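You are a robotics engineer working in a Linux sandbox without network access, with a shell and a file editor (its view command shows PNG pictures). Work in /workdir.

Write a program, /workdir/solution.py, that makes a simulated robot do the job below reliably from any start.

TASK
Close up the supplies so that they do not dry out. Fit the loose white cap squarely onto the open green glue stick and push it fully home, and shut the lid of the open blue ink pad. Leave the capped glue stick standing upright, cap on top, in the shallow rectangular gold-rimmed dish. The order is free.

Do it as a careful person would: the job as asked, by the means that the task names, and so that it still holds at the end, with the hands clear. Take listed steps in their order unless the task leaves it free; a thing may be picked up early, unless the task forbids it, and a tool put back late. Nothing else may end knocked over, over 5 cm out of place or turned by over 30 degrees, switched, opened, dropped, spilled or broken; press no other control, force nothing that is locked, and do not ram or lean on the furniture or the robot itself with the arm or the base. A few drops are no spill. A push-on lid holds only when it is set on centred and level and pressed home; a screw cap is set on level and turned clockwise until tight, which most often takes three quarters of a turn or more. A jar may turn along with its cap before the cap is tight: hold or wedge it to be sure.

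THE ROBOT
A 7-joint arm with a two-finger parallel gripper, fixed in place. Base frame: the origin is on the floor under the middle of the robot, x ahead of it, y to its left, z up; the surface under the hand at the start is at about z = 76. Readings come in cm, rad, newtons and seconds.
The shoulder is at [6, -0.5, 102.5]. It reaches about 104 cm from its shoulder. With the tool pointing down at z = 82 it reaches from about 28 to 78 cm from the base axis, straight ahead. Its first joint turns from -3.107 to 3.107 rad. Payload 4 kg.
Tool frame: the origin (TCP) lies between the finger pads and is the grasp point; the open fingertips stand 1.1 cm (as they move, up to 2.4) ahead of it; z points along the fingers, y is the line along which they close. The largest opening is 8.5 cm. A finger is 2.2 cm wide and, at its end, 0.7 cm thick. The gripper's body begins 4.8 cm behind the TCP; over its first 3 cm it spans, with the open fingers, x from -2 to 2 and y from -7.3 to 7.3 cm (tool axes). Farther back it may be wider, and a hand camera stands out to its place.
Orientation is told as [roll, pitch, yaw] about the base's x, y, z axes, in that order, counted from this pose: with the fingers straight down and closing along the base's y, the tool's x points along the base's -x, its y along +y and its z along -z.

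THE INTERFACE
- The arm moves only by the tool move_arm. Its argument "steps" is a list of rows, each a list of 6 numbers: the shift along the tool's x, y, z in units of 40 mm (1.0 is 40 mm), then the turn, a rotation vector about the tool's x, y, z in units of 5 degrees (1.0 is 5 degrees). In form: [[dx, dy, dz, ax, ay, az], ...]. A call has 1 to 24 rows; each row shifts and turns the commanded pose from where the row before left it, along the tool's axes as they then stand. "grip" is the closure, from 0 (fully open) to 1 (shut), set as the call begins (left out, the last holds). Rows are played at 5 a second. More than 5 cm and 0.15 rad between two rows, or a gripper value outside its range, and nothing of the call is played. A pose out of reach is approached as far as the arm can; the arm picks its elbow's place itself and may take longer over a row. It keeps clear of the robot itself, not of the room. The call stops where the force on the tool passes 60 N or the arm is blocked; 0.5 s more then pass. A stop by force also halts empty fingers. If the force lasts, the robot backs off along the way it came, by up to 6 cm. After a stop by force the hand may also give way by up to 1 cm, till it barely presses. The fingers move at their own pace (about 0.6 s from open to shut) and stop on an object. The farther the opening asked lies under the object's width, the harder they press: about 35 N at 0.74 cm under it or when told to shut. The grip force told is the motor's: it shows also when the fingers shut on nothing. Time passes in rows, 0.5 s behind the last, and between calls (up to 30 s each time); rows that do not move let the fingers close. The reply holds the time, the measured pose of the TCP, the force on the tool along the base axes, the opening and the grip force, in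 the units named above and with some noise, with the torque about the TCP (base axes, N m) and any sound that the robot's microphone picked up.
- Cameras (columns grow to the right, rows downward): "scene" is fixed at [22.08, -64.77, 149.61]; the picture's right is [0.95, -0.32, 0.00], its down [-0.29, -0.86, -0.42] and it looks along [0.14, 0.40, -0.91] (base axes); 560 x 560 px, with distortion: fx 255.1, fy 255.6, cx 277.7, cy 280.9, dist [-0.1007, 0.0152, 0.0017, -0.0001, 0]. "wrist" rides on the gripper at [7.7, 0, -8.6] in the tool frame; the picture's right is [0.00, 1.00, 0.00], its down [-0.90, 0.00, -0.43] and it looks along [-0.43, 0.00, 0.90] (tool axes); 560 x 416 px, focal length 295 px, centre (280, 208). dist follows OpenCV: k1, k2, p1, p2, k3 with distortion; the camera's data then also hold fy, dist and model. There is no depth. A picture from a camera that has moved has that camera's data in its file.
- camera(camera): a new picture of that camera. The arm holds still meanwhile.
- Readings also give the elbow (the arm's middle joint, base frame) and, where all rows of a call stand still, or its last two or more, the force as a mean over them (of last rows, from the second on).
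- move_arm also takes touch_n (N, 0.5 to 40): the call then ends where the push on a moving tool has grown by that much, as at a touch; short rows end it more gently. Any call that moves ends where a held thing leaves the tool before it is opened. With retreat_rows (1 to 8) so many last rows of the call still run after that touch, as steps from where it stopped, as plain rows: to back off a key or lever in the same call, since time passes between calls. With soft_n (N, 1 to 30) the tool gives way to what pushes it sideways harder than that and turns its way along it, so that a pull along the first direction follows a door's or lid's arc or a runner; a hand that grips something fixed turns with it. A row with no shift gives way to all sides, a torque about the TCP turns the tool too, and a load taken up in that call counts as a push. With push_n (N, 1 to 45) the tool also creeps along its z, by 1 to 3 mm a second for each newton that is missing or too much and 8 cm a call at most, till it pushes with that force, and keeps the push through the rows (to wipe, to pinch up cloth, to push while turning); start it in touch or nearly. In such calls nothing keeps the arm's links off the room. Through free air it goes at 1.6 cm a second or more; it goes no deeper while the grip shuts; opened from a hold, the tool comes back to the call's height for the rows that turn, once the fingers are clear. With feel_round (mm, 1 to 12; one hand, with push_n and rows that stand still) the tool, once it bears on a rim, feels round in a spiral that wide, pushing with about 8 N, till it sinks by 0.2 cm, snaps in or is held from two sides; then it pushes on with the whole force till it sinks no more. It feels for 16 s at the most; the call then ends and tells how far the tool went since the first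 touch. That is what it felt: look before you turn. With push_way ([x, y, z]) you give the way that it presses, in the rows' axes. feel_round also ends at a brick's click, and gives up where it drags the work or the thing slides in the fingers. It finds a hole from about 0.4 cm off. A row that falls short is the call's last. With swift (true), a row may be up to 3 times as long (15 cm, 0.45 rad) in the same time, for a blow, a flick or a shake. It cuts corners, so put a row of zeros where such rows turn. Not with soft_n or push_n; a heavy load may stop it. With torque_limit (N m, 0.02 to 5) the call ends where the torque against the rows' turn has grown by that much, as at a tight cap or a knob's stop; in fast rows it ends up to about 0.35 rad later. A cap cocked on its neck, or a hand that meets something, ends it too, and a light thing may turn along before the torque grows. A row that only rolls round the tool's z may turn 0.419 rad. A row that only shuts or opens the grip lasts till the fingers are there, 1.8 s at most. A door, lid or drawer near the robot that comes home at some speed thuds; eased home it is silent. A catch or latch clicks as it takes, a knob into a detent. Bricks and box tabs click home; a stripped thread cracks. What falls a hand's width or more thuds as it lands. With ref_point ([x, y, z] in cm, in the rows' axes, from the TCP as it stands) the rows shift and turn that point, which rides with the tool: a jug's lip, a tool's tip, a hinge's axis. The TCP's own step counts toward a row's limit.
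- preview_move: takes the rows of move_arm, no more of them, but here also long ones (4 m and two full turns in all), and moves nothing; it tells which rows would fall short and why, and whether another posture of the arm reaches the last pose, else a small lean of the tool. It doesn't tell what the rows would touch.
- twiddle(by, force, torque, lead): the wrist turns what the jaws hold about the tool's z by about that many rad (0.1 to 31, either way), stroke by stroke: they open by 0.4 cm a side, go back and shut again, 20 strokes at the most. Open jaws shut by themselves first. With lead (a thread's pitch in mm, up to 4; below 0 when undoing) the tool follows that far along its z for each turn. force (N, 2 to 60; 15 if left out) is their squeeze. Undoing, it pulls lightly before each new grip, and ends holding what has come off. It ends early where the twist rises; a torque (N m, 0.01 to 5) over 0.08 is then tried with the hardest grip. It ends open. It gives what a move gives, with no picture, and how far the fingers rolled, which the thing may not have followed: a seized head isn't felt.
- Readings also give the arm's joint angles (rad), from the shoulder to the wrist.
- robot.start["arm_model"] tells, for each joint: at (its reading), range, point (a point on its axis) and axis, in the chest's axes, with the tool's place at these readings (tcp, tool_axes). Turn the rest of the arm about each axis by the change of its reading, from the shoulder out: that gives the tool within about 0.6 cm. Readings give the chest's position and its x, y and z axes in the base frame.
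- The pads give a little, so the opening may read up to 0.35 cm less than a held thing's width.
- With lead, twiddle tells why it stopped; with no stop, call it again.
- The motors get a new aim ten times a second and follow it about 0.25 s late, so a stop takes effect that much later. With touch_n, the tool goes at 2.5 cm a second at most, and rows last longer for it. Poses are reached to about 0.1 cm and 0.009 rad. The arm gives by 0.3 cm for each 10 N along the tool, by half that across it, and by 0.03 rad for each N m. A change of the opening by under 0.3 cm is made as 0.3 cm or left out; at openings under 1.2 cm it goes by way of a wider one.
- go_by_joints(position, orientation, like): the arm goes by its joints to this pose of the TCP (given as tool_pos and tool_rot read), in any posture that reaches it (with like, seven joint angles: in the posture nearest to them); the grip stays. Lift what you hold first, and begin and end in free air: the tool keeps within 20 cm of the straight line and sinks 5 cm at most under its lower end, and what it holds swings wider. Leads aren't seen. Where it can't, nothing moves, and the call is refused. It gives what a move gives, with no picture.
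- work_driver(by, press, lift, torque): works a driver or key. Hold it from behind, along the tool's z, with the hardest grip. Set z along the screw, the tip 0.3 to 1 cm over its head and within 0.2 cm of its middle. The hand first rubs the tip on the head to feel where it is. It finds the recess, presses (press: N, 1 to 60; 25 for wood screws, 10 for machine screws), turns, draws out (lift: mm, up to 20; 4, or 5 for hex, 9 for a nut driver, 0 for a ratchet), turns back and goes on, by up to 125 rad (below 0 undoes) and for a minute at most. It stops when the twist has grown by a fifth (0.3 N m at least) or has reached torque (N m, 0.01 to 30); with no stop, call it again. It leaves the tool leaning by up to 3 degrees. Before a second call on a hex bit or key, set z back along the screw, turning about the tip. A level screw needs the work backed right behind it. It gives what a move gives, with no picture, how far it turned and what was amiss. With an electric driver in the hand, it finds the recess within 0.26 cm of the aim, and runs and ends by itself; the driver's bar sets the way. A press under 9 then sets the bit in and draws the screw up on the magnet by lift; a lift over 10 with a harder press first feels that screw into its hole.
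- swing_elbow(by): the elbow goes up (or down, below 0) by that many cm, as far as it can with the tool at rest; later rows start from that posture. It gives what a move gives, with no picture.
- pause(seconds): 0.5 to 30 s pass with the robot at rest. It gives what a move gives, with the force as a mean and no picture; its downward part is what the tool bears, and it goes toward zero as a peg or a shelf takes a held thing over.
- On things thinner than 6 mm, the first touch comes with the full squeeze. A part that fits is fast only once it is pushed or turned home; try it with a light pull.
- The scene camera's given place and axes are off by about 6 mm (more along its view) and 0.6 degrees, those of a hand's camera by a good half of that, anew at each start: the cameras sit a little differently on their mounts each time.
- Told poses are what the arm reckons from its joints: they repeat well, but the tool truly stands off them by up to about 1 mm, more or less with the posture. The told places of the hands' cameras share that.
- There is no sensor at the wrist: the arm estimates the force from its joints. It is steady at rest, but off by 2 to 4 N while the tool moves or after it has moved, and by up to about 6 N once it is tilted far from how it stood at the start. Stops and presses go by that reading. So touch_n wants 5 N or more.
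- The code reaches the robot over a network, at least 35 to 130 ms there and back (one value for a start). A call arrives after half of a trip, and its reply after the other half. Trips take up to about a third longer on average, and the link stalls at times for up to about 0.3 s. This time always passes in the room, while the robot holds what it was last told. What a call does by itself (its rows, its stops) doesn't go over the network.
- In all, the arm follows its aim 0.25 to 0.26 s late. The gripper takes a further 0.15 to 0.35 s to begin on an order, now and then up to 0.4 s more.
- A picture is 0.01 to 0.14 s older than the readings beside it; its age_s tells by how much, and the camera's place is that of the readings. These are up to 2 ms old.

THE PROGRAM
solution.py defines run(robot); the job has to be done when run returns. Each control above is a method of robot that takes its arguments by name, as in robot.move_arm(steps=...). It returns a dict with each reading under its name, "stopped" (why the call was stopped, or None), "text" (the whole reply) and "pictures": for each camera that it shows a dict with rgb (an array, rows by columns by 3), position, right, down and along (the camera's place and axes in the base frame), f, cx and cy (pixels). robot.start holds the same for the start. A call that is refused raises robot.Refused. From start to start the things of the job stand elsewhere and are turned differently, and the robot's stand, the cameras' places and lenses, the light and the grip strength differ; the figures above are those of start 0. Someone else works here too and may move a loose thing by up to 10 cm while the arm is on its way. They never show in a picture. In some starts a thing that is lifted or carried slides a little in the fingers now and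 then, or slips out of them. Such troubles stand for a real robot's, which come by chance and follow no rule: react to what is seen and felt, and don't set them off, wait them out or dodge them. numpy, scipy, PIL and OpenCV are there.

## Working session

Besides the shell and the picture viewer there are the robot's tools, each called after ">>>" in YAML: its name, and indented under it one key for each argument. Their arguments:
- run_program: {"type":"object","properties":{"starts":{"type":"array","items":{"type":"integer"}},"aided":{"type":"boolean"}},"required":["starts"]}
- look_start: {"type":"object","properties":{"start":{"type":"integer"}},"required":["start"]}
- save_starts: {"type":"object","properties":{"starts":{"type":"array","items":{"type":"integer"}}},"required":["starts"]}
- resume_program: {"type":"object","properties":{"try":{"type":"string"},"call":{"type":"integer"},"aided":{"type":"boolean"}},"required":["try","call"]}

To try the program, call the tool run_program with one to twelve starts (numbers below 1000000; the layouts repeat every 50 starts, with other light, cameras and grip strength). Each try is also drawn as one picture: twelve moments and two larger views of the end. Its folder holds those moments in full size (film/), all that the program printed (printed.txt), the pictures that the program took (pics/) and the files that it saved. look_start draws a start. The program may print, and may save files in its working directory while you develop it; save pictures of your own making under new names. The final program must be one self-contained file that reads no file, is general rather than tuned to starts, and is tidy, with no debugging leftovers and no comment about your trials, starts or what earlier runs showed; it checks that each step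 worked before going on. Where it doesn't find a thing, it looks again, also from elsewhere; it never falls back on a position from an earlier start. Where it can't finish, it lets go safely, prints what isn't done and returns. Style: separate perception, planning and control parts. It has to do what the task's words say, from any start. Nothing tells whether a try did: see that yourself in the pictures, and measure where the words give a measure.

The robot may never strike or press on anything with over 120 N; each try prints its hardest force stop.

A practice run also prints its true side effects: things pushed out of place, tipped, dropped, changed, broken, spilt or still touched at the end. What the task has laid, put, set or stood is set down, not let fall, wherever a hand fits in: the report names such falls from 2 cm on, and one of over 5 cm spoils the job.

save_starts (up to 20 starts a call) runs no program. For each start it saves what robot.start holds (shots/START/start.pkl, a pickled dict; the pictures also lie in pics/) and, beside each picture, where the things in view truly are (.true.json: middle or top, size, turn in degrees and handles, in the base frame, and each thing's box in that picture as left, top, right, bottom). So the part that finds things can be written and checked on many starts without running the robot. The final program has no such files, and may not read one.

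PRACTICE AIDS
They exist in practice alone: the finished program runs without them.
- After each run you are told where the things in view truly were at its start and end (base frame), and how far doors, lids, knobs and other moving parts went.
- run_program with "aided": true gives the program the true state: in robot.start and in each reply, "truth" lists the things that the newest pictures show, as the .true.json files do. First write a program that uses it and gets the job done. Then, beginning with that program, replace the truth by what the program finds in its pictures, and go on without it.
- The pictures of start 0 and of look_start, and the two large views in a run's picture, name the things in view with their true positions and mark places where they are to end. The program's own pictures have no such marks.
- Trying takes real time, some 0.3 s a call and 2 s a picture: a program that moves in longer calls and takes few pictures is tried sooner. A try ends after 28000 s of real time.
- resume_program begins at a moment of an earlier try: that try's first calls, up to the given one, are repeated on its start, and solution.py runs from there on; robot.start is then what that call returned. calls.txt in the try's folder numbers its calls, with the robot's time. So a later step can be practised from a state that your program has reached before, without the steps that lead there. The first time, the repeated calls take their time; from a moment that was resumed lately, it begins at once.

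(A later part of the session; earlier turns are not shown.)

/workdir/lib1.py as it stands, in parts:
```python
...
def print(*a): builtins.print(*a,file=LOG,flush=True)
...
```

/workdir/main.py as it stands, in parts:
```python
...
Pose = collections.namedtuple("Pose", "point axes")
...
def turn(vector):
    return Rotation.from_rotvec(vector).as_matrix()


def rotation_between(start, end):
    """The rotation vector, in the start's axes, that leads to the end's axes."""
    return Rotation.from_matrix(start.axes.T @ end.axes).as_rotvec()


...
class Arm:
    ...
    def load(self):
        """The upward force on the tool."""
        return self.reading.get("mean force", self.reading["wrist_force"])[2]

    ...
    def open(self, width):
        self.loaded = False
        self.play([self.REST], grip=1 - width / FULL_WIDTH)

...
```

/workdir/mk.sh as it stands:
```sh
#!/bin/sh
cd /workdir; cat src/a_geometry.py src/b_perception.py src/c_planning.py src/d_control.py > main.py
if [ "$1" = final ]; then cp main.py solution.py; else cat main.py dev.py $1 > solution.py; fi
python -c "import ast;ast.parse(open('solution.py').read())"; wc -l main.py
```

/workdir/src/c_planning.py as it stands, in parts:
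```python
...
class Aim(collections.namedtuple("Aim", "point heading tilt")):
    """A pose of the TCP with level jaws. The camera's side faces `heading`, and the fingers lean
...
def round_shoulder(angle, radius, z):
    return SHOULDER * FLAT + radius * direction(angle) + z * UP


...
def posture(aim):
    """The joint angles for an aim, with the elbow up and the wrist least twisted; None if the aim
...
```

```bash
cd /workdir && cat src/c_planning.py
```

```text
# ------------------------------------------------------------------------------------------------
# Planning
# ------------------------------------------------------------------------------------------------

SHOULDER = np.array([6.0, 0.0, 102.5])
UPPER_ARM, FOREARM, WRIST_TO_TCP = 42.1, 31.4, 31.0
FULL_WIDTH = 8.52
GRASP_WIDTH = 5.1
HELD_WIDTH = 2.6
TIP_GRASP = 1.6  # how far ahead of the TCP a low thing is held, so that the fingers clear the table
ABOVE_TALL_THINGS = TABLE_Z + 10.3
ABOVE_CLUTTER = TABLE_Z + 6.0


class Aim(collections.namedtuple("Aim", "point heading tilt")):
    """A pose of the TCP with level jaws. The camera's side faces `heading`, and the fingers lean
    that way by `tilt` from straight down."""

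    @property
    def axes(self):
        x = np.cos(self.tilt) * direction(self.heading) + np.sin(self.tilt) * UP
        z = np.sin(self.tilt) * direction(self.heading) - np.cos(self.tilt) * UP
        return np.column_stack([x, np.cross(z, x), z])

    def shifted(self, by):
        return self._replace(point=self.point + by)

    def raised(self, by):
        return self.shifted(by * UP)

    def backed(self, by):
        return self.shifted(-by * self.axes[:, 2])


# Where a held thing is to rest: the point under its middle, the hand's heading, and the angle by
# which the thing's axis leans from upright toward that heading.
Place = collections.namedtuple("Place", "point heading lean")


def bearing(point):
    return angle_of(point - SHOULDER)


def round_shoulder(angle, radius, z):
    return SHOULDER * FLAT + radius * direction(angle) + z * UP


def survey_ring(angles, radius, z, tilt):
    return [Aim(round_shoulder(angle * DEG, radius, z), angle * DEG, tilt * DEG) for angle in angles]


FIRST_SURVEY = survey_ring((30, -10, -50), 42.0, 106.0, 30)
NEAR_SURVEY = (survey_ring((-35, 0, 35), 50.0, 106.0, 32) + survey_ring((60, 20, -20, -60), 36, 106, 15))
FAR_SURVEY = survey_ring((-45, -75, -10, 25, 60), 48.0, 112.0, 45)


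def posture(aim):
    """The joint angles for an aim, with the elbow up and the wrist least twisted; None if the aim
    is out of reach or leaves a joint near its end."""
    _, across, fingers = aim.axes.T
    wrist = aim.point - WRIST_TO_TCP * fingers - SHOULDER
    span, out = np.linalg.norm(wrist), np.hypot(*wrist[:2])
    if not 26.0 < span < 72.3 or out < 15.0:
        return None
    rise = np.arctan2(wrist[2], out) + np.arccos(
        (UPPER_ARM ** 2 + span ** 2 - FOREARM ** 2) / (2 * UPPER_ARM * span))
    upper = np.cos(rise) * direction(angle_of(wrist)) + np.sin(rise) * UP
    fore = (wrist - UPPER_ARM * upper) / FOREARM
    left = direction(angle_of(wrist) + np.pi / 2)
    under = np.cross(left, fore)
    roll = np.arctan(fingers @ left / (fingers @ under + 1e-9))
    bend = np.arctan2(fingers @ (np.cos(roll) * under + np.sin(roll) * left), fingers @ fore)
    untwisted = np.sin(roll) * under - np.cos(roll) * left
    twist = np.arctan2(np.cross(across, untwisted) @ fingers, across @ untwisted)
    if abs(bend) > 1.95 or abs(twist) > 2.85:
        return None
    return [angle_of(wrist), np.pi / 2 - rise, 0.0, np.arccos(upper @ fore), -roll, bend, twist]


def reachable(aim):
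    return posture(aim) is not None


def within_reach(aim):
    """An aim, drawn toward or away from the shoulder as far as is needed to bring it in reach."""
    outward = direction(bearing(aim.point))
    shifted = (aim.shifted(by * outward) for by in sorted(range(-24, 25), key=abs))
    return next(filter(reachable, shifted), aim)


def aloft(aim, height):
    return within_reach(aim.raised(max(height - aim.point[2], 0.0)))


def hand_boxes(width):
    """Boxes round the fingers, their links, the gripper's body and the camera, in the tool frame."""
    tip, gap = finger_reach(min(width, HELD_WIDTH)), width / 2
    return np.array([[(-1.1, -gap - 1.4, -2.0), (1.1, gap + 1.4, tip)],
                     [(-2.0, -gap - 3.3, -5.0), (2.0, gap + 3.3, -1.8)],
                     [(-2.0, -7.3, -8.0), (2.0, 7.3, -4.8)],
                     [(-4.5, -4.5, -WRIST_TO_TCP), (4.5, 4.5, -7.8)],
                     [(2.0, -3.0, -19.0), (10.3, 3.0, -7.0)]])


def solid_points(things):
    """Points that fill the parts of these things, to keep the hand away from."""
    shares = np.linspace(0.0, 1.0, 7)[:, None, None]
    clouds = [np.array([[0.0, 0.0, 0.0]])]
    for part in itertools.chain.from_iterable(thing.parts for thing in things):
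        points = part.points[::max(1, len(part.points) // 16)]
        first, second = np.triu_indices(len(points), 1)
        clouds.append((shares * points[first] + (1 - shares) * points[second]).reshape(-1, 3))
    return np.unique(np.round(np.vstack(clouds) / 0.3), axis=0) * 0.3


def clearance(aims, width, obstacles):
    """The least gap between the hand, at any of these aims, and the obstacle points."""
    boxes = hand_boxes(width)
    gaps = []
    for aim in aims:
        local = ((obstacles - aim.point) @ aim.axes)[:, None]
        outside = np.maximum(np.maximum(boxes[:, 0] - local, local - boxes[:, 1]), 0.0)
        gaps.append(np.linalg.norm(outside, axis=2).min())
    return min(gaps)


def ranked(options, width, obstacles):
    """Of (cost, aims, choice) options the choices that are in reach and clear, the best first."""
    rated = []
    for cost, aims, choice in options:
        if all(reachable(aim) for aim in aims):
            gap = clearance(aims, width, obstacles)
            if gap > 0.4:
                rated.append((cost - min(gap, 2.5), choice))
    return [choice for _, choice in sorted(rated, key=lambda pair: pair[0])]


def headings_round(point, widest, step=15):
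    """(cost, heading) pairs to either side of the arm's own direction toward a point."""
    return [(abs(swing) / 90, bearing(point) + swing * DEG)
            for swing in range(-widest, widest + 1, step)]


def lookouts(point, mount):
    """Aims that show the surroundings of a point from different sides, above the fingers."""
    sight = mount.axes @ [0.0, -np.sin(14 * DEG), np.cos(14 * DEG)]
    aims = []
    for tilt, swing in ((45, 0), (-10, 0), (35, 55), (-15, -60), (62, 0), (20, 0)):
        aim = Aim(point, bearing(point) + swing * DEG, tilt * DEG)
        aims.append(aim.shifted(-aim.axes @ (mount.point + 33.0 * sight)))
    return [aim for aim in aims if reachable(aim)]


def route(start, goal, height):
    """Aims that lead up to a height, round the shoulder at the smaller radius, and to the goal."""
    first, last = (np.array([bearing(aim.point), apart(aim.point, SHOULDER), max(aim.point[2], height),
                             wrap(aim.heading - bearing(aim.point)), aim.tilt])
                   for aim in (start, goal))
    swing = abs(last[0] - first[0])
    inward = min(swing / (30 * DEG), 1.0) * max(max(first[1], last[1]) - max(min(first[1], last[1]), 60), 0)
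    count = 2 + int(max(swing, abs(last[3] - first[3])) / (20 * DEG))
    aims = []
    for share in np.linspace(0.0, 1.0, count):
        angle, radius, z, twist, tilt = first + share * (last - first)
        radius -= min(inward * share * (1 - share), max(radius - 55.0, 0.0))
        aims.append(Aim(round_shoulder(angle, radius, z), angle + twist, tilt))
    return aims + [goal]


def grasp_option(cost, point, depth, heading, tilt, table):
    """An option of closing the fingers on a point, `depth` ahead of the TCP."""
    grasp = Aim(point, heading, tilt).backed(depth)
    if point[2] < TABLE_Z + 4.0:
        sides = np.array([-1.0, -0.7, 0.7, 1.0]) * (GRASP_WIDTH / 2 + 0.8)
        cost += 3 * table.clutter(grasp.point + grid((-1, 0, 1), sides, [2.0]) @ grasp.axes.T)
    return cost, [grasp, grasp.backed(4.0), grasp.backed(8.0), grasp.backed(8.0).raised(4.0)], grasp


def placing(held, place):
    """The aim at which a held thing rests at a place."""
    aim = Aim(np.zeros(3), place.heading,
              wrap(np.arctan2(held.axis[0], -held.axis[2]) - place.lean))
    thing = held._replace(pose=compose(aim, held.pose))
    return aim.shifted(place.point - thing.middle * FLAT - corners(thing.parts)[:, 2].min() * UP)


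def held_by(grasp, thing):
    """A thing in the tool frame once the fingers have closed and so centred it."""
    pose = compose(inverse(grasp), thing.pose)
    turned = np.cross(pose.axes[:, 2], pose.axes[:, 2] * [1, 0, 1])
    pose = Pose(pose.point * [1, 0, 1], turn(turned) @ pose.axes)
    return thing._replace(pose=pose)


def lean_of(grasp, thing):
    return np.arctan2(thing.axis @ direction(grasp.heading), thing.axis[2])


def cap_grasps(cap, stick, table, obstacles):
    """Grasps of the standing cap, as steep as will still reach the top of the stick."""
    top = stick.pose.point + (CAP_SEAT + 5.5) * UP
    tilts = [tilt * DEG for tilt in (0, 18, 35, 50)
             if reachable(Aim(top + direction(bearing(top)), bearing(top), tilt * DEG).backed(TIP_GRASP))]
    return ranked([grasp_option(cost + 4 * tilt, cap.middle, TIP_GRASP, heading, tilt, table)
                   for tilt in tilts for cost, heading in headings_round(cap.middle, 105)],
                  GRASP_WIDTH, obstacles)


def seats(held, stick, obstacles):
    """Places for the held cap on the stick, best where nothing blocks the camera's view."""
    seat = stick.pose.point + CAP_SEAT * UP
    options = []
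    for cost, heading in headings_round(seat, 105):
        place = Place(seat, heading, 0.0)
        aim = placing(held, place)
        sight = obstacles[obstacles[:, 2] > TABLE_Z + 3.0]
        blocked = np.any(apart(sight, seat + 3.0 * direction(heading)) < 2.2)
        options.append((cost + 2 * blocked, [aim, aim.raised(4.0)], place))
    return ranked(options, HELD_WIDTH + 1.5, obstacles)


def body_grasps(stick, dish, table, obstacles):
    """Grasps of the standing stick from the side, flat enough to reach out to the dish."""
    point = stick.pose.point + 5.4 * UP
    goal = dish.pose.point + 8.0 * UP
    tilts = [tilt * DEG for tilt in (60, 70)]
    beyond = [not reachable(Aim(goal, bearing(goal), tilt)) for tilt in tilts]
    return ranked([grasp_option(cost + 3 * tilt + 2 * far, point, 0.55, heading, tilt, table)
                   for tilt, far in zip(tilts, beyond) for cost, heading in headings_round(point, 105)],
                  GRASP_WIDTH, obstacles)


def top_grasps(stick, table, obstacles):
    """Grasps of the standing stick by its cap, from above."""
    point = stick.pose.point + (CAP_SEAT + CAP_LENGTH / 2) * UP
    return ranked([grasp_option(cost + 4 * tilt * DEG, point, TIP_GRASP, heading, tilt * DEG, table)
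                   for tilt in (0, 18, 35, 50) for cost, heading in headings_round(point, 105)],
                  GRASP_WIDTH, obstacles)


def righting_grasps(thing, table, obstacles):
    """(grasp, lean) pairs for a fallen thing. Where one turn of the hand can't stand it up, it is
    first laid down again where and how that is possible."""
    if thing.axis[2] < -0.9:
        ways = [(cost, heading, 60 * DEG, -np.pi / 2) for cost, heading in headings_round(thing.middle, 105)]
    else:
        top = angle_of(thing.axis)
        ways = [(0.1 * abs(tilt + 26), top, tilt * DEG, 0.0) for tilt in (-30, -24, -18)]
        for heading, lean in ((top, np.pi / 2), (top + np.pi, -np.pi / 2)):
            twist = abs(wrap(heading - bearing(thing.middle)))
            ways += [(6 + twist + tilt / 20, heading, tilt * DEG, lean) for tilt in (0, 20, 40, 55)]
    options = []
    for cost, heading, tilt, lean in ways:
        cost, aims, grasp = grasp_option(cost, thing.middle, TIP_GRASP, heading, tilt, table)
        options.append((cost, aims, (grasp, lean)))
    return ranked(options, GRASP_WIDTH, obstacles)


def handy_places(held, lean, origin, table, anchors, obstacles):
    """Places on the bare table at an easy reach. A lying thing is laid across the arm's direction."""
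    points, room = table.free_places(anchors)
    costs = abs(apart(points, SHOULDER) - 52) / 8 + apart(points, origin) / 15 - np.minimum(room, 7) / 2
    options = []
    for index in np.argsort(costs)[:12]:
        point = points[index]
        if apart(obstacles, point).min() > 6.0:
            for cost, heading in headings_round(point, 90, 180 if lean else 45):
                place = Place(point, heading, lean)
                aim = placing(held, place)
                options.append((costs[index] + cost, [aim, aim.backed(6.0), aim.raised(8.0)], place))
    return ranked(options, GRASP_WIDTH, obstacles)


def dish_places(held, points, obstacles):
    options = []
    for rank, point in enumerate(points):
        for cost, heading in headings_round(point, 30):
            place = Place(point, heading, 0.0)
            aim = placing(held, place)
            options.append((rank + cost, [aim, aim.raised(3.0)], place))
    return ranked(options, GRASP_WIDTH, obstacles)


def lid_strokes(pad, obstacles):
    """Strokes in which the shut fingertips come down behind the lid and follow it over its hinge."""
    along, ahead = pad.pose.axes[:, 0], pad.pose.axes[:, 1]
    hinge = pad.pose.point + pad.pose.axes @ HINGE
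    tips = grid((-1.1, 1.1), (-0.7, 0.7), [finger_reach(0.0)])

    def on_lid(hand, angle, gap):
        outward = np.cos(angle) * ahead + np.sin(angle) * UP
        normal = np.cos(angle) * UP - np.sin(angle) * ahead
        leading = min(tips @ hand.axes.T, key=lambda tip: tip @ normal)
        return hand.shifted(6.0 * outward + (LID_THICKNESS + gap) * normal - leading)

    options = []
    lid = solid_points([pad])
    for swing, tilt, side in grid(range(-135, 181, 45), (35, 15), (0.0, -2.5, 2.5)):
        hand = Aim(hinge + side * along, angle_of(ahead) + swing * DEG, tilt * DEG)
        behind = on_lid(hand, LID_ANGLE, 2.0)
        stroke = [behind.raised(6.0), behind]
        stroke += [on_lid(hand, angle, 0.05) for angle in np.linspace(LID_ANGLE, 0.0, 12)]
        twist = abs(wrap(hand.heading - bearing(hinge)))
        if clearance(stroke[:2], 0.0, lid) > 0.2:
            options.append((abs(swing) / 80 + twist ** 2 / 2 + abs(side) / 8 - tilt / 60, stroke, stroke))
    return ranked(options, 0.0, obstacles)
```

```bash
cd /workdir && cat src/d_control.py
```

```text
# ------------------------------------------------------------------------------------------------
# Control
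# ------------------------------------------------------------------------------------------------

HANGING = np.diag([-1.0, 1.0, -1.0])  # the tool's axes at zero roll, pitch and yaw
HARD_GRIP = 0.8
TOUCH = 6.0
GREATEST_PRESS = 20.0


class Setback(Exception):
    """A step did not go as planned, and the scene has to be looked at anew."""


def rows_between(start, end, step, swing):
    """Rows of move_arm that lead from one pose to another in even steps."""
    shift, rotation = end.point - start.point, rotation_between(start, end)
    count = int(max(np.linalg.norm(shift) / step, np.linalg.norm(rotation) / swing)) + 1
    rows = []
    for index in range(count):
        axes = start.axes @ turn(rotation * index / count)
        rows.append([*(axes.T @ shift / count / 4.0).tolist(), *(rotation / count / (5 * DEG)).tolist()])
    return rows


class Arm:
    """Moves the tool to aims and keeps the newest readings."""
    REST = [0.0] * 6

    def __init__(self, robot):
        self.robot = robot
        self.reading = robot.start
        self.target = self.pose  # the commanded pose, from which rows count
        self.loaded = False
        self.heard = ""

    @property
    def pose(self):
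        axes = Rotation.from_euler("xyz", self.reading["tool_rot"]).as_matrix() @ HANGING
        return Pose(np.array(self.reading["tool_pos"], float), axes)

    @property
    def aim(self):
        pose = self.pose if self.pressing else self.target
        x, y, z = pose.axes.T
        return Aim(pose.point, angle_of(np.cross(UP, y)), np.arctan2(x[2], -z[2]))

    @property
    def width(self):
        return self.reading["width"]

    @property
    def load(self):
        """The upward force on the tool."""
        return self.reading.get("mean force", self.reading["wrist_force"])[2]

    @property
    def pressing(self):
        return np.linalg.norm(self.reading["wrist_force"]) > 2 * TOUCH

    @property
    def holds(self):
        return abs(self.width - HELD_WIDTH) < 0.5 and self.reading["finger_force"] > 3.0

    def play(self, rows, **options):
        """Play rows; whether they all ran."""
        for start in range(0, len(rows), 24):
            self.reading = self.robot.move_arm(steps=rows[start:start + 24], **options)
            self.heard += str(self.reading.get("heard", ""))
            if self.reading["stopped"]:
                self.reading = self.robot.move_arm(steps=[self.REST] * 3)
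                self.target = self.pose
                return False
        return True

    def rows(self, aims, step, swing):
        pairs = zip([self.target, *aims], aims)
        return [row for start, end in pairs for row in rows_between(start, end, step, swing)]

    def can_follow(self, aims):
        return "would fall short" not in self.robot.preview_move(steps=self.rows(aims, 200.0, 4.0))

    def push(self, aims, step=3.0, **options):
        """Follow aims that may lead into contact; whether the rows ran to their end."""
        rows = self.rows(aims, step, 0.12) + [self.REST] * 2
        self.target = [self.target, *aims][-1]
        finished = self.play(rows, **options)
        if self.loaded and not self.holds:
            raise Setback("what was held has slipped out")
        return finished

    def glide(self, aims, step=3.0, **options):
        """Follow aims through free air."""
        if not self.push(aims, step, **options) or self.pressing:
            raise Setback("the hand met something on its way")

    def move(self, aims, step=3.0, **options):
        """Follow aims through free air, and correct a small miss at the end."""
        for _ in range(2):
            self.glide(aims, step, **options)
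            error = max(np.linalg.norm(self.pose.point - self.target.point),
                        20 * np.linalg.norm(rotation_between(self.pose, self.target)))
            if error < 0.2:
                return
            self.target, aims = self.pose, aims[-1:]
            if error > 2.0:
                break
        if error > 0.6:
            raise Setback("the arm fell short of its aim")

    def unwind(self, aim):
        """Go to an aim high over the table, with the elbow up and the wrist untwisted."""
        self.reading = self.robot.go_by_joints(
            position=aim.point.tolist(),
            orientation=Rotation.from_matrix(aim.axes @ HANGING).as_euler("xyz").tolist(),
            like=[float(aim.heading), 0.0, 0.0, 2.0, 0.0, 0.7, 0.0])
        self.play([self.REST] * 2)
        self.target = self.pose

    def open(self, width):
        self.loaded = False
        self.play([self.REST], grip=1 - width / FULL_WIDTH)

    def grasp(self):
        self.play([self.REST], grip=HARD_GRIP)
        self.play([self.REST] * 2)
        self.loaded = self.holds
        if not self.loaded:
            raise Setback("the fingers closed on nothing")


class Job:
    """The steps of the task. Each looks before it acts and checks its result afterwards."""

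    def __init__(self, robot):
        self.robot = robot
        self.arm = Arm(robot)
        self.table = TableMap()
        self.wood = self.mount = None
        self.seen = {}  # the things by name, as last seen
        self.anchors = {}  # where they were first seen
        self.held = self.held_name = self.held_from = None  # the held thing is in the tool frame
        self.taken = None  # the held thing as it was grasped
        self.cap_home = self.stick_stored = self.pad_shut = False

    # Looking

    def picture(self):
        return self.robot.camera(camera="wrist")["pictures"]["wrist"]

    def view_of(self, picture, tool):
        camera = compose(tool, self.mount)
        cover = moved(hand_shape(self.arm.width), tool)
        if self.held:
            if self.hold_known:
                self.held = fit_in_hand(View(picture, camera, self.wood), tool, self.held)
            cover += moved(self.held.parts, tool)
        view = View(picture, camera, self.wood, cover)
        self.table.update(view)
        return view

    def look(self):
        return self.view_of(self.picture(), self.arm.pose)

    def note(self, name, thing):
        self.seen[name] = thing
        self.anchors.setdefault(name, thing.middle)
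        return thing

    def floor_at(self, point):
        inside = "dish" in self.seen and in_dish(point, self.seen["dish"])
        return TABLE_Z + DISH_FLOOR * inside

    def spot(self, name, views, near=SHOULDER, radius=110.0):
        """The best sighting of a thing in these views, or None."""
        floor = self.floor_at(near) if name in ("stick", "cap") else TABLE_Z
        found = []
        for view, model in itertools.product(views, MODELS[name]):
            for thing in search(view, model, floor, near, radius):
                on_stick = name == "cap" and "stick" in self.seen and overlaps(view, thing, self.seen["stick"])
                if thing.quality > LEAST_QUALITY[name] and not on_stick:
                    found.append(thing)
        return best_of(found)

    def inspect(self, name, near):
        """Look round a point from up to two sides; the thing if it is there, and the last view."""
        for aim in lookouts(near, self.mount)[:2]:
            if self.arm.can_follow(self.way_to(aim)):
                self.travel(aim)
                view = self.look()
                thing = self.spot(name, [view], near, 17.0)
                if thing:
                    return self.note(name, thing), view
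        return None, None

    def sweep(self, name):
        """Yield each likely sighting of a thing while the camera passes over the whole table."""
        for aim in FAR_SURVEY + NEAR_SURVEY if name == "dish" else NEAR_SURVEY + FAR_SURVEY:
            self.travel(aim)
            thing = self.spot(name, [self.look()])
            if thing:
                yield thing

    def locate(self, name):
        """Get a close look at a thing: first where it was last seen, then wherever it shows."""
        last = [self.seen.pop(name)] if name in self.seen else []
        for guess in itertools.chain(last, self.sweep(name)):
            thing, view = self.inspect(name, guess.middle)
            if thing:
                return thing, view
        raise Setback(f"the {name} is nowhere to be seen")

    def recheck(self, name, leeway):
        """Measure a thing again from where the hand is; None if it is not where it was."""
        known = self.seen[name]
        thing = fit(self.look(), model_of(name, known), known.pose, leeway)
        there = thing.quality > 0.8 * LEAST_QUALITY[name] and apart(thing.middle, known.middle) < leeway
        return self.note(name, thing) if there else None

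    def survey(self):
        """Calibrate the wrist camera and get a first look at the things."""
        start = self.robot.start["pictures"]["wrist"]
        told = compose(inverse(self.arm.pose), Pose(np.array(start["position"]), np.column_stack(
            [start["right"], start["down"], start["along"]])))
        ring = FIRST_SURVEY if bearing(self.arm.pose.point) > FIRST_SURVEY[1].heading else FIRST_SURVEY[::-1]
        self.arm.unwind(ring[0])
        shots = []
        for aim in ring:
            self.travel(aim, FULL_WIDTH)
            shots.append((self.picture(), self.arm.pose))
        pictures = [picture for picture, _ in shots]
        self.wood = wood_colour(pictures)
        self.mount = find_mount(pictures, told, self.wood, self.arm.width)
        if self.mount is None:
            raise Setback("the fingers don't show clearly enough to calibrate the camera")
        views = [self.view_of(*shot) for shot in shots]
        for name in MODELS:
            thing = self.spot(name, views) or next(self.sweep(name), None)
            if thing:
                self.note(name, thing)

    # Moving and handling

    def obstacles(self, *but):
        return solid_points([thing for name, thing in self.seen.items() if name not in but])

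    def way_to(self, goal):
        start = self.arm.aim
        if apart(start.point, goal.point) < 1.5 and np.linalg.norm(rotation_between(start, goal)) < 0.2:
            return [goal]
        hang = 2.7
        if self.held:
            hang = max(hang, *(-(corners(self.held.parts) @ aim.axes[2]).min() for aim in (start, goal)))
        nothing_tall = self.held_name == "stick" and self.pad_shut
        return route(start, goal, hang + (ABOVE_CLUTTER if nothing_tall else ABOVE_TALL_THINGS))

    def travel(self, goal, width=None):
        """Go to a goal over the top of everything, and come down to it by feel."""
        options = {} if width is None else {"grip": 1 - width / FULL_WIDTH}
        way = self.way_to(goal)
        before = way[-2] if len(way) > 1 else self.arm.aim
        if before.point[2] - goal.point[2] < 0.5:
            self.arm.move(way, 2.5 if self.held else 3.5, **options)
        else:
            self.arm.glide(way[:-1], 2.5 if self.held else 3.5, **options)
            self.arm.move([goal], 1.0, touch_n=2 * TOUCH)

    def first_feasible(self, choices, aims_of, purpose):
        """The first of the planned choices whose aims the arm confirms that it can follow."""
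        for choice in choices[:10]:
            first, *rest = aims_of(choice)
            if self.arm.can_follow(self.way_to(first) + rest):
                return choice
        raise Setback(f"there is no clear way to {purpose}")

    def choose_grasp(self, grasps, name):
        return self.first_feasible(grasps, lambda grasp: [grasp.backed(8.0), grasp], f"take the {name}")

    def choose_place(self, places):
        def aims_of(place):
            aim = placing(self.held, place)
            return [aim.raised(2.5), aim]
        return self.first_feasible(places, aims_of, f"put the {self.held_name} in its place")

    def pick(self, name, grasp):
        """Close in on a thing in stages, measuring it at each, and take it."""
        thing = self.seen[name]
        self.travel(grasp.backed(8.0), GRASP_WIDTH)
        for gap, leeway in ((4.0, 1.5), (0.0, 0.6)):
            before, thing = thing, self.recheck(name, leeway)
            if not thing:
                raise Setback(f"the {name} is no longer where it was")
            point = compose(thing.pose, compose(inverse(before.pose), grasp)).point
            veer = angle_of(thing.pose.axes[:, 1]) - angle_of(before.pose.axes[:, 1])
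            grasp = Aim(point, grasp.heading + wrap(veer), grasp.tilt)
            self.arm.move([grasp.backed(gap)], 1.0, touch_n=TOUCH + 2)
        tool = self.arm.pose
        self.arm.grasp()
        self.hold(name, held_by(tool, thing))
        self.held_from = Place(thing.middle * FLAT + self.floor_at(thing.middle) * UP,
                               grasp.heading, lean_of(grasp, thing))

    def hold(self, name, thing):
        self.held = self.taken = thing._replace(quality=1.0)
        self.held_name = name

    @property
    def hold_known(self):
        """Whether the held thing last showed where it is thought to be."""
        return self.held.quality > 0.25

    def verify_hold(self, leeway):
        if not self.hold_known or np.linalg.norm(self.held.middle - self.taken.middle) > leeway:
            raise Setback(f"the {self.held_name} has shifted in the fingers")

    def held_in_room(self):
        return self.held._replace(pose=compose(self.arm.pose, self.held.pose))

    def lower_onto(self, place):
        """Lower the held thing till it touches; whether it now rests squarely at the place."""
        for _ in range(3):
            before = self.held.pose
            self.travel(placing(self.held, place).raised(2.2 if self.hold_known else 8.0))
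            self.look()
            if self.held.pose is before:
                break
        aim = placing(self.held, place)
        if not self.hold_known:
            self.arm.push([aim._replace(point=aim.point * FLAT + (place.point[2] + 2.0) * UP)],
                          0.3, touch_n=TOUCH)
            return True
        touched = not self.arm.push([aim.raised(-1.2)], 0.25, touch_n=TOUCH)
        self.look()
        thing = self.held_in_room()
        height = corners(thing.parts)[:, 2].min() - place.point[2]
        askew = abs(wrap(placing(self.held, place).tilt - self.arm.aim.tilt))
        return touched and height < 0.45 and askew < 4 * DEG

    def let_go(self):
        self.seen[self.held_name] = self.held_in_room()
        self.held = self.held_name = None
        self.arm.open(HELD_WIDTH + 0.7)
        self.arm.open(GRASP_WIDTH + 0.5)
        self.arm.move([self.arm.aim.backed(6.0)], 1.5)

    def set_down(self, places):
        """Set the held thing down at the first of these places that takes it."""
        for place in places:
            if self.lower_onto(place):
                return self.let_go()
            self.arm.move([self.arm.aim.raised(2.2)], 1.0)
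        raise Setback(f"the {self.held_name} finds no firm footing")

    def handy_places(self, lean):
        return handy_places(self.held, lean, self.arm.pose.point, self.table,
                            list(self.anchors.values()), self.obstacles(self.held_name))

    def free_hand(self):
        """After a setback: put back what is still held, and draw the hand away."""
        if self.held and self.arm.holds:
            self.arm.move([self.arm.aim.raised(2.2)], 1.0)
            self.set_down([self.held_from, self.held_from, *self.handy_places(self.held_from.lean)[:2]])
            return
        if self.held:
            fallen = self.held_in_room()
            drop = (fallen.middle[2] - TABLE_Z - 1.5) * UP
            self.seen[self.held_name] = fallen._replace(pose=Pose(fallen.pose.point - drop, fallen.pose.axes))
            self.held = self.held_name = None
        self.arm.loaded = False
        if self.arm.pose.point[2] < ABOVE_TALL_THINGS + 2.7:
            if self.arm.width > 1.0:
                self.arm.open(max(GRASP_WIDTH, min(self.arm.width, FULL_WIDTH)))
            self.arm.push([self.arm.aim.backed(4.0)], 1.5)

    # The steps of the task

    def shut_lid(self):
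        pad, _ = self.locate("pad")
        stroke = self.first_feasible(lid_strokes(pad, self.obstacles("pad")), lambda aims: aims[::3], "shut the lid")
        self.travel(stroke[0], 0.0)
        if not self.recheck("pad", 0.8):
            raise Setback("the pad is no longer where it was")
        self.arm.move(stroke[1:2], 1.0, touch_n=TOUCH + 2)
        self.arm.push(stroke[2:], 1.0, touch_n=2 * TOUCH)
        self.arm.push([self.arm.aim.raised(-1.5)], 0.3, touch_n=TOUCH + 1)
        self.arm.move([self.arm.aim.raised(3.0)], 1.5)
        self.check_lid()

    def check_lid(self):
        self.pad_shut = False
        for aim in lookouts(self.seen["pad"].middle, self.mount)[:2]:
            self.travel(aim, FULL_WIDTH)
            pad = shut_pad(self.look(), self.seen["pad"])
            if pad:
                self.note("pad", pad)
                self.pad_shut = True
                return
        raise Setback("the lid is not seen to be shut")

    def hover_over_stick(self):
        """Bring the held cap above the stick, wherever that now stands; its seat there."""
        for _ in range(3):
            stick = self.seen["stick"]
            if not stick.upright:
                break
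            seat = self.choose_place(seats(self.held, stick, self.obstacles("stick", "cap")))
            self.travel(placing(self.held, seat).raised(4.0).shifted(-1.2 * direction(seat.heading)))
            stick = self.recheck("stick", 1.5)
            self.verify_hold(0.6)
            if stick:
                return seat._replace(point=stick.pose.point + CAP_SEAT * UP)
            self.locate("stick")
        raise Setback("the stick does not stand ready for its cap")

    def centre_cap(self, seat):
        """Line the cap up just over the glue, by one picture of both; the aim that seats it."""
        gap = GLUE_TOP - CAP_SEAT + 0.7
        correction = np.zeros(3)
        for _ in range(4):
            before = self.held.pose
            aim = placing(self.held, seat).shifted(correction)
            self.arm.move([aim.raised(gap)], 1.0)
            stick = refine(self.look(), OPEN_STICK, self.seen["stick"].pose, [0.3, 0.3, 0, 0, 0, 0])
            self.verify_hold(0.6)
            if stick.quality < 0.45:
                return None
            self.note("stick", stick)
            if self.held.pose is before:
                offset = (stick.pose.point - self.held_in_room().pose.point) * FLAT
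                correction += offset
                if np.linalg.norm(offset) < 0.1:
                    return aim.shifted(offset)
        return None

    def press_home(self, aim):
        """Push the held cap down to its seat till it snaps; whether it then lifts the stick."""
        if self.arm.push([aim.raised(0.7)], 0.35, touch_n=TOUCH):
            unloaded, self.arm.heard = self.arm.load, ""
            for depth in np.arange(0.2, 1.7, 0.2):
                self.arm.push([aim.raised(-depth)], 0.35)
                if "snap" in self.arm.heard or self.arm.load - unloaded > GREATEST_PRESS:
                    break
        self.arm.move([aim.raised(2.3), aim.raised(2.3).shifted(0.7 * aim.axes[:, 1])], 0.7)
        view = self.look()
        return stick_hangs_from(view, self.held_in_room().pose, self.seen["stick"].pose)

    def finish_capping(self, seat):
        """Note that the held cap is home, and put the stick that hangs from it back."""
        self.cap_home = True
        self.seen.pop("cap", None)
        foot = compose(self.held.pose, Pose(-CAP_SEAT * UP, np.eye(3)))
        self.hold("stick", Thing(CAPPED_STICK, foot, 1.0))
        self.held_from = seat._replace(point=seat.point - CAP_SEAT * UP)
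        self.set_down([self.held_from] * 2)

    def fit_cap(self):
        """Take the standing cap and press it onto the stick."""
        grasps = cap_grasps(self.seen["cap"], self.seen["stick"], self.table, self.obstacles("cap"))
        self.pick("cap", self.choose_grasp(grasps, "cap"))
        for _ in range(3):
            seat = self.hover_over_stick()
            aim = self.centre_cap(seat)
            if aim and self.press_home(aim):
                return self.finish_capping(seat)
        raise Setback("the cap does not go home")

    def take_by_cap(self):
        grasps = top_grasps(self.seen["stick"], self.table, self.obstacles("stick", "cap"))
        self.pick("stick", self.choose_grasp(grasps, "stick"))

    def press_loose_cap(self):
        """Press home a cap that sits on the stick but was not felt to be fast."""
        self.take_by_cap()
        seat = self.held_from._replace(point=self.held_from.point + CAP_SEAT * UP)
        self.hold("cap", Thing(CAP, compose(self.held.pose, Pose(CAP_SEAT * UP, np.eye(3))), 1.0))
        self.held_from = seat
        if not self.press_home(self.arm.aim):
            raise Setback("the cap does not go home")
        self.finish_capping(seat)

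    def stand_up(self, name):
        choices = righting_grasps(self.seen[name], self.table, self.obstacles(name))
        grasp, lean = self.first_feasible(
            choices, lambda choice: [choice[0].backed(8.0), choice[0]], f"take the fallen {name}")
        self.pick(name, grasp)
        self.set_down([self.choose_place(self.handy_places(lean))] * 2)

    def carry_to_dish(self):
        if "dish" not in self.seen:
            self.locate("dish")
        grasps = body_grasps(self.seen["stick"], self.seen["dish"], self.table, self.obstacles("stick"))
        if not grasps:
            self.take_by_cap()
            return self.set_down([self.choose_place(self.handy_places(0.0))] * 2)
        self.pick("stick", self.choose_grasp(grasps, "stick"))
        dish, view = self.locate("dish")
        self.verify_hold(2.2)
        places = dish_places(self.held, places_in_dish(view, dish), self.obstacles("stick", "dish"))
        place = self.choose_place(places)
        others = [other for other in places if apart(other.point, place.point) > 1.0]
        self.set_down([place, place, *others[:1]])

    def next_stick_step(self):
        """Look at the stick and take the one step that its state calls for."""
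        stick, _ = self.locate("stick")
        capped = stick.shape is CAPPED_STICK
        self.cap_home = self.cap_home and capped
        if not stick.upright:
            self.stand_up("stick")
        elif not capped:
            cap, _ = self.locate("cap")
            if cap.upright:
                self.fit_cap()
            else:
                self.stand_up("cap")
        elif not self.cap_home:
            self.press_loose_cap()
        elif self.floor_at(stick.middle) > TABLE_Z and in_dish(stick.middle, self.locate("dish")[0]):
            self.stick_stored = True
        else:
            self.carry_to_dish()

    def repeat(self, step, done, setbacks):
        """Repeat a step till its end is reached or it has met too many setbacks."""
        for _ in range(4 * setbacks):
            if done() or setbacks == 0:
                return
            try:
                if self.held:
                    self.free_hand()
                step()
            except (Setback, self.robot.Refused) as setback:
                print(f"Setback: {setback}.")
                setbacks -= 1
                self.tidy_up()

    def tidy_up(self):
        try:
            self.free_hand()
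        except (Setback, self.robot.Refused) as setback:
            print(f"Setback: {setback}.")

    def do(self):
        self.repeat(self.survey, lambda: self.mount is not None, 3)
        if self.mount is not None:
            self.repeat(self.shut_lid, lambda: self.pad_shut, 2)
            self.repeat(self.next_stick_step, lambda: self.stick_stored, 8)
            self.repeat(self.shut_lid, lambda: self.pad_shut, 3)


def run(robot):
    job = Job(robot)
    job.do()
    goals = {"the ink pad is not shut": job.pad_shut, "the cap is not home": job.cap_home,
             "the glue stick does not stand in the dish": job.stick_stored}
    undone = [goal for goal, reached in goals.items() if not reached]
    print("Not done: " + "; ".join(undone) + "." if undone else "Done.")
```

```bash
cd /workdir && cat x.py; echo ------; cat dev.py; echo ------; cat sc_lib.py; echo ------; cat sc_ends.py; echo -----; cat sv.py; echo ----; cat ed.py; echo ----; cat lg.sh; echo ----; cat ds.py; ls runs | tail -30
```

```text
from sv import *
np.set_printoptions(suppress=True,precision=2)
st=pickle.load(open('shots/0/start.pkl','rb')); M=st['arm_model']; print(M.keys() if isinstance(M,dict) else type(M))
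J=M['joints']; ch=np.array(st['chest position'])
def fk(q):
    p=np.array(M['tcp'],float); R=np.array(M['tool_axes'],float).T
    for j,a in list(zip(J,q))[::-1]:
        T=turn(np.array(j['axis'])/np.linalg.norm(j['axis'])*(a-j['at'])); p=j['point']+T@(p-j['point']); R=T@R
    return Pose(p+ch,R)
rng=np.random.default_rng(0)
for k in range(14):
    b=rng.uniform(-1,.6); a=Aim(round_shoulder(b,rng.uniform(35,75),rng.uniform(80,100)),b+rng.uniform(-2.5,2.5),rng.uniform(-.5,1.1)); q=posture(a)
    if q: P=fk(q); print(np.array(q),np.linalg.norm(P.point-a.point).round(2),np.linalg.norm(rotation_between(P,a)).round(3))
------


# ---- development wrapper ----
import time, traceback, functools, builtins, pickle, os
_LOG = open('log.txt', 'w')
def L(*a): builtins.print(*a, file=_LOG, flush=True)
_run = run
TN = {'stick': 'glue stick', 'cap': 'glue stick cap', 'pad': 'blue ink pad', 'dish': 'gold-rimmed dish'}
KNOWN = {'stopped','text','pictures','truth','time_s','tool_pos','tool_rot','wrist_force','moment','width','finger_force','joint angles','elbow','chest position','chest axes','mean force','heard'}
class Spy:
    def __init__(s, robot): s._r = robot; s.truth = {}; s.n = 0; s.t = 0; s.npic = 0; s._upd(robot.start)
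    def _upd(s, d):
        for t in d.get('truth') or []: s.truth[t['name']] = t
        s.t = d.get('time_s', s.t)
    def __getattr__(s, k):
        f = getattr(s._r, k)
        if k in ('start', 'Refused'): return f
        def call(**kw):
            d = f(**kw); s.n += 1; s._upd(d)
            if k == 'camera': s.npic += 1
            elif k == 'preview_move':
                if 'would fall short' in d: L('    preview', d['would fall short'][:150])
            else:
                L('    #%d %s n=%d' % (s.n, k[:4], len(kw.get('steps', []))), {a: (round(b, 2) if isinstance(b, float) else b) for a, b in kw.items() if a in ('grip', 'touch_n')} or '', d['tool_pos'], 'F', d['wrist_force'], 'w', d['width'], d['finger_force'], 'q', np.round(d['joint angles'], 1).tolist(), 't', d['time_s'], (d['stopped'] or '')[:60], d.get('heard') or '', {a: str(b)[:200] for a, b in d.items() if a not in KNOWN} or '')
            return d
        return call
def _desc(t): return '%s q%.2f mid %s ax %s' % ({id(CAP): 'cap', id(OPEN_STICK): 'open', id(CAPPED_STICK): 'capped', id(OPEN_PAD): 'openpad', id(SHUT_PAD): 'shutpad', id(DISH): 'dish'}[id(t.shape)], t.quality, t.middle.round(2), t.axis.round(2))
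def _truth(job, name):
    t = job.robot.truth.get(TN[name]); return '' if not t else 'TRUE %s tilt %s' % (t['centre'], t.get('tilt'))
SHOTS = []
def instrument():
    for n in ('survey', 'shut_lid', 'check_lid', 'fit_cap', 'stand_up', 'carry_to_dish', 'press_loose_cap', 'pick', 'locate', 'lower_onto', 'let_go', 'free_hand', 'hover_over_stick', 'centre_cap', 'press_home', 'recheck', 'take_by_cap'):
        def wrapf(f, n=n):
            def g(self, *a):
                L('>', n, *[x for x in a if isinstance(x, str)])
                try: r = f(self, *a)
                except Exception as e: L('< %s raised %r' % (n, e)); raise
                if n in ('lower_onto', 'press_home') or (r is None and n in ('centre_cap', 'recheck')): L('< %s %s' % (n, r))
                return r
            return g
        if hasattr(Job, n): setattr(Job, n, wrapf(getattr(Job, n)))
    note = Job.note
    def note2(self, name, thing): L('  note', name, _desc(thing), _truth(self, name)); return note(self, name, thing)
    Job.note = note2
    view_of = Job.view_of
    def view2(self, picture, tool):
        b = self.held; v = view_of(self, picture, tool)
        SHOTS.append(dict(picture=picture, tool=tool, width=self.arm.width, wood=self.wood, mount=self.mount, truth=dict(self.robot.truth), held=None if not b else (self.held_name, tuple(b.pose)), n=self.robot.n))
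        SHOTS[-1]['tool'] = tuple(tool); SHOTS[-1]['mount'] = tuple(self.mount)
        L('  shot', len(SHOTS) - 1, ('held ' + _desc(self.held_in_room()) + (' SLID' if self.held.pose is not b.pose else '') + ' ' + _truth(self, self.held_name)) if b else '')
        return v
    Job.view_of = view2
def run(robot):
    instrument(); spy = Spy(robot); t0 = time.process_time()
    try:
        if 'scenario' in globals(): scenario(spy)
        _run(spy)
    except Exception: L(traceback.format_exc()); builtins.print(traceback.format_exc()[-200:])
    finally:
        pickle.dump(SHOTS, open('shots.pkl', 'wb')); builtins.print('t=%.0f calls=%d pics=%d cpu=%.0f' % (spy.t, spy.n, spy.npic, time.process_time() - t0))
------

# ---- practice scenarios ----
def true_thing(job, name, shape, axis):
    t = job.robot.truth[TN[name]]; axis = np.array(axis, float)
    x = np.cross(UP, axis) if abs(axis[2]) < .5 else np.array([1., 0, 0]); R = np.column_stack([x, np.cross(axis, x), axis])
    half = 1.35 if name == 'cap' else 4.15
    return Thing(shape, Pose(np.array(t['centre']) - half * axis, R), 1.0)
def blind_pick(job, name, thing, heading, tilt, point=None):
    grasp = Aim(thing.middle if point is None else point, heading, tilt * DEG).backed(TIP_GRASP)
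    job.travel(grasp.backed(8.0), GRASP_WIDTH); job.arm.move([grasp], 1.0)
    tool = job.arm.pose; job.arm.grasp(); job.hold(name, held_by(tool, thing))
def blind_put(job, place):
    aim = placing(job.held, place); job.travel(aim.raised(2.0)); job.arm.push([aim.raised(-0.1)], 0.3, touch_n=6); job.let_go()
------
def scenario(spy):
    global _run
    job = Job(spy); job.survey(); job.shut_lid(); cap, _ = job.locate('cap'); b = bearing(cap.middle); META = []
    spot = round_shoulder(b, 50.0, TABLE_Z)
    if apart(spot, job.seen['stick'].middle) < 16: L('STICK NEAR')
    def views(label, middle, ways):
        for heading, tilt in ways:
            g = Aim(middle, heading, tilt * DEG).backed(TIP_GRASP)
            if not job.arm.can_follow(job.way_to(g.backed(8.0)) + [g.backed(4.0)]): continue
            job.travel(g.backed(8.0), GRASP_WIDTH); job.look(); SHOTS[-1]['label'] = label
            job.arm.move([g.backed(4.0)]); job.look(); SHOTS[-1]['label'] = label
    views('up', cap.middle, [(b, 0), (b + 1.3, 0), (b, 35)])
    blind_pick(job, 'cap', cap, b, 60); blind_put(job, Place(spot, b, np.pi / 2))
    job.look(); c = true_thing(job, 'cap', CAP, direction(b))
    views('lying', c.middle, [(b, -26), (b + np.pi * (-1 if b > -0.2 else 1) * .98, -26), (b + 1.5, 0)])
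    c = true_thing(job, 'cap', CAP, direction(b))
    blind_pick(job, 'cap', c, b, 58, c.middle + .2 * UP); blind_put(job, Place(spot, b, np.pi))
    job.look(); c = true_thing(job, 'cap', CAP, -UP)
    views('down', c.middle, [(b, 0), (b + 1.3, 0), (b, 35), (b, 60)])
    for aim in lookouts(c.middle, job.mount)[:1]: job.travel(aim); job.look(); SHOTS[-1]['label'] = 'down'
    _run = lambda r: None
-----
import sys, pickle, glob, numpy as np, cv2
sys.path.insert(0,'/workdir')
from main import *
def load(run):
    d = glob.glob('/workdir/runs/%s*'%run)[0]
    return pickle.load(open(d+'/shots.pkl','rb'))
def cam(s): return compose(Pose(*s['tool']), Pose(*s['mount']))
def view(s, cover=()): return View(s['picture'], cam(s), s['wood'], cover)
def draw(img, v, parts, org, sc, col):
    for p in parts:
        px = (v.project(p.points)+0.5-org)*sc
        h = cv2.convexHull(np.float32(px))
        cv2.polylines(img, [np.int32(h*16)], True, col, 1, cv2.LINE_AA, 4)
def crop(s, centre, half=70, sc=3, things=()):
    v = view(s); c = np.int32(v.project(np.array(centre))); org = c-half
    im = cv2.warpAffine(s['picture']['rgb'], np.float32([[1,0,-org[0]],[0,1,-org[1]]]), (2*half,2*half))
    im = cv2.resize(im, None, fx=sc, fy=sc, interpolation=cv2.INTER_CUBIC)
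    for parts, col in things: draw(im, v, parts, org, sc, col)
    return im
def sheet(ims, cols, out):
    h = max(i.shape[0] for i in ims); w = max(i.shape[1] for i in ims)
    S = np.zeros((h*((len(ims)+cols-1)//cols), w*cols, 3), np.uint8)
    for k,i in enumerate(ims): S[k//cols*h:k//cols*h+i.shape[0], k%cols*w:k%cols*w+i.shape[1]] = i
    cv2.imwrite('/workdir/v/'+out, S[...,::-1])
----
class F:
    def __init__(s,p): s.p='/workdir/src/'+p; s.s=open(s.p).read()
    def rep(s,a,b):
        assert s.s.count(a)==1,(s.s.count(a),a); s.s=s.s.replace(a,b); return s
    def between(s,a,b,new):
        assert s.s.count(a)==1,(s.s.count(a),a); i=s.s.index(a); j=s.s.index(b,i+1); s.s=s.s[:i]+new+s.s[j:]; return s
    def __enter__(s): return s
    def __exit__(s,t,*a):
        if t is None: open(s.p,'w').write(s.s)
G,P,C,D='a_geometry.py','b_perception.py','c_planning.py','d_control.py'
----
#!/bin/sh
# compact log: lg.sh RUNGLOB
for d in runs/$1*; do echo "== $d"; grep -v "^    #" $d/log.txt | grep -v "^  shot [0-9]* $" | grep -v "^> recheck" | sed 's/ax \[0\. 0\. 1\.\]//; s/  */ /g' | cut -c1-150; done
----
import pickle,glob,numpy as np,cv2
RUNS=sorted(glob.glob('runs/009_*')+glob.glob('runs/010_*')+glob.glob('runs/011_*'))
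RUNS=[r for r in RUNS if glob.glob(r+'/log.pkl')]
def load(r): return pickle.load(open(r+'/log.pkl','rb'))
def get(L,tag,k=0):
    e=[x for x in L if x[0]==tag]; return e[k] if len(e)>k else None
010_start11
010_start2
010_start29
010_start4
010_start5
011_start15
011_start21
011_start25
011_start40
011_start41
011_start6
011_start7
011_start79
011_start8
011_start9
012_start3
013_start3
014_start3
015_start0
015_start3
016_start10
016_start20
016_start21
016_start40
016_start41
016_start49
017_start116
017_start144
017_start47
017_start9
```

```bash
cd /workdir && python -c "
import pickle
s=pickle.load(open('shots/0/start.pkl','rb'))
print(s.keys())
for k,v in s['arm_model'].items(): print(k,v)
print(s['joint angles'], s['chest position'])
"
```

```text
dict_keys(['stopped', 'text', 'time_s', 'tool_pos', 'tool_rot', 'wrist_force', 'moment', 'width', 'finger_force', 'joint angles', 'elbow', 'chest position', 'chest axes', 'pictures', 'arm_model'])
at [-0.01396, 0.22235, 0.34592, 1.53746, -0.07557, 1.39522, -2.77595]
range [[-3.05433, 3.05433], [-2.19911, 2.19911], [-3.05433, 3.05433], [0.03491, 2.53073], [-3.05433, 3.05433], [-2.04204, 2.04204], [-3.05433, 3.05433]]
point [[6.0, 0.0, -12.84], [5.99, -0.54, 0.0], [10.62, -1.24, 20.52], [15.48, -0.71, 40.99], [34.87, -7.44, 37.3], [44.61, -11.15, 35.45], [44.61, -11.14, 18.7]]
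axis [[0.0, 0.0, 1.0], [0.0139, 0.9999, 0.0], [-0.2205, 0.0031, -0.9754], [0.3438, 0.9361, -0.0748], [-0.9196, 0.3517, 0.1749], [0.3572, 0.934, -0.0005], [0.0004, 0.0003, 1.0]]
slides [False, False, False, False, False, False, False]
tcp [44.61, -11.15, 4.5]
tool_axes [[-1.0, -0.0004, 0.0004], [-0.0004, 1.0, -0.0003], [-0.0004, -0.0003, -1.0]]
[-0.014, 0.222, 0.346, 1.538, -0.075, 1.395, -2.777] [-0.0, 0.01, 102.48]
```

```bash
cd /workdir && export OMP_NUM_THREADS=1 && ./mk.sh && cat > x.py <<'E'
from sv import *
np.set_printoptions(suppress=True,precision=2)
st=pickle.load(open('shots/0/start.pkl','rb')); M=st['arm_model']
ch=np.array(st['chest position'])
def fk(q):
    p=np.array(M['tcp'],float); R=np.array(M['tool_axes'],float).T
    for i in range(6,-1,-1):
        ax=np.array(M['axis'][i]); pt=np.array(M['point'][i])
        T=turn(ax/np.linalg.norm(ax)*(q[i]-M['at'][i])); p=pt+T@(p-pt); R=T@R
    return Pose(p+ch,R)
if __name__=='__main__':
  rng=np.random.default_rng(0)
  for k in range(24):
    b=rng.uniform(-1,.6); a=Aim(round_shoulder(b,rng.uniform(35,75),rng.uniform(80,100)),b+rng.uniform(-2.5,2.5),rng.uniform(-.5,1.1)); q=posture(a)
    if q: P=fk(q); print(np.array(q),np.linalg.norm(P.point-a.point).round(2),np.linalg.norm(rotation_between(P,a)).round(3))
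E
python x.py
```

```text
1381 main.py
[ 0.25  1.14  0.    1.03  0.35  1.7  -2.74] 0.16 0.0
[ 0.3   0.5   0.    2.17  0.61 -0.58 -0.31] 0.15 0.0
[ 0.59  0.59  0.    1.52  0.32  1.63 -2.69] 0.16 0.0
[-0.65  1.01  0.    0.68  0.16  1.37 -1.1 ] 0.16 0.0
[-1.27  0.22  0.    2.16 -0.74  0.64  1.63] 0.11 0.0
[-0.58  0.99  0.    0.57 -0.49  1.36  1.17] 0.12 0.0
[-0.1   0.67  0.    1.75 -0.53  0.7   1.71] 0.12 0.0
[-0.54  0.64  0.    1.17 -0.06  1.37  2.22] 0.13 0.0
[-0.02  0.47  0.    1.69  0.12  0.91 -0.95] 0.16 0.0
[ 0.77  0.86  0.    1.26  0.51  1.69 -2.55] 0.17 0.0
[ 0.28  0.4   0.    1.58  0.03  1.18 -2.24] 0.15 0.0
[-0.98  0.71  0.    1.19 -0.38  1.44 -1.04] 0.13 0.0
[-0.35  0.6   0.    1.86  0.01  0.7   0.39] 0.15 0.0
[-0.05  0.54  0.    1.37 -0.17  1.52 -0.52] 0.15 0.0
[-0.41  0.91  0.    0.61 -0.17  1.79  2.31] 0.13 0.0
[ 0.12  0.68  0.    1.36 -0.18  1.1   1.6 ] 0.13 0.0
[ 0.13  0.66  0.    1.4  -0.55  1.7   2.46] 0.12 0.0
[-0.19  0.37  0.    1.68  0.08  1.05  2.04] 0.14 0.0
[ 0.24  0.69  0.    1.46  0.3   1.65 -2.75] 0.16 0.0
[-0.01  1.29  0.    0.42  0.4   1.46  1.49] 0.16 0.0
```

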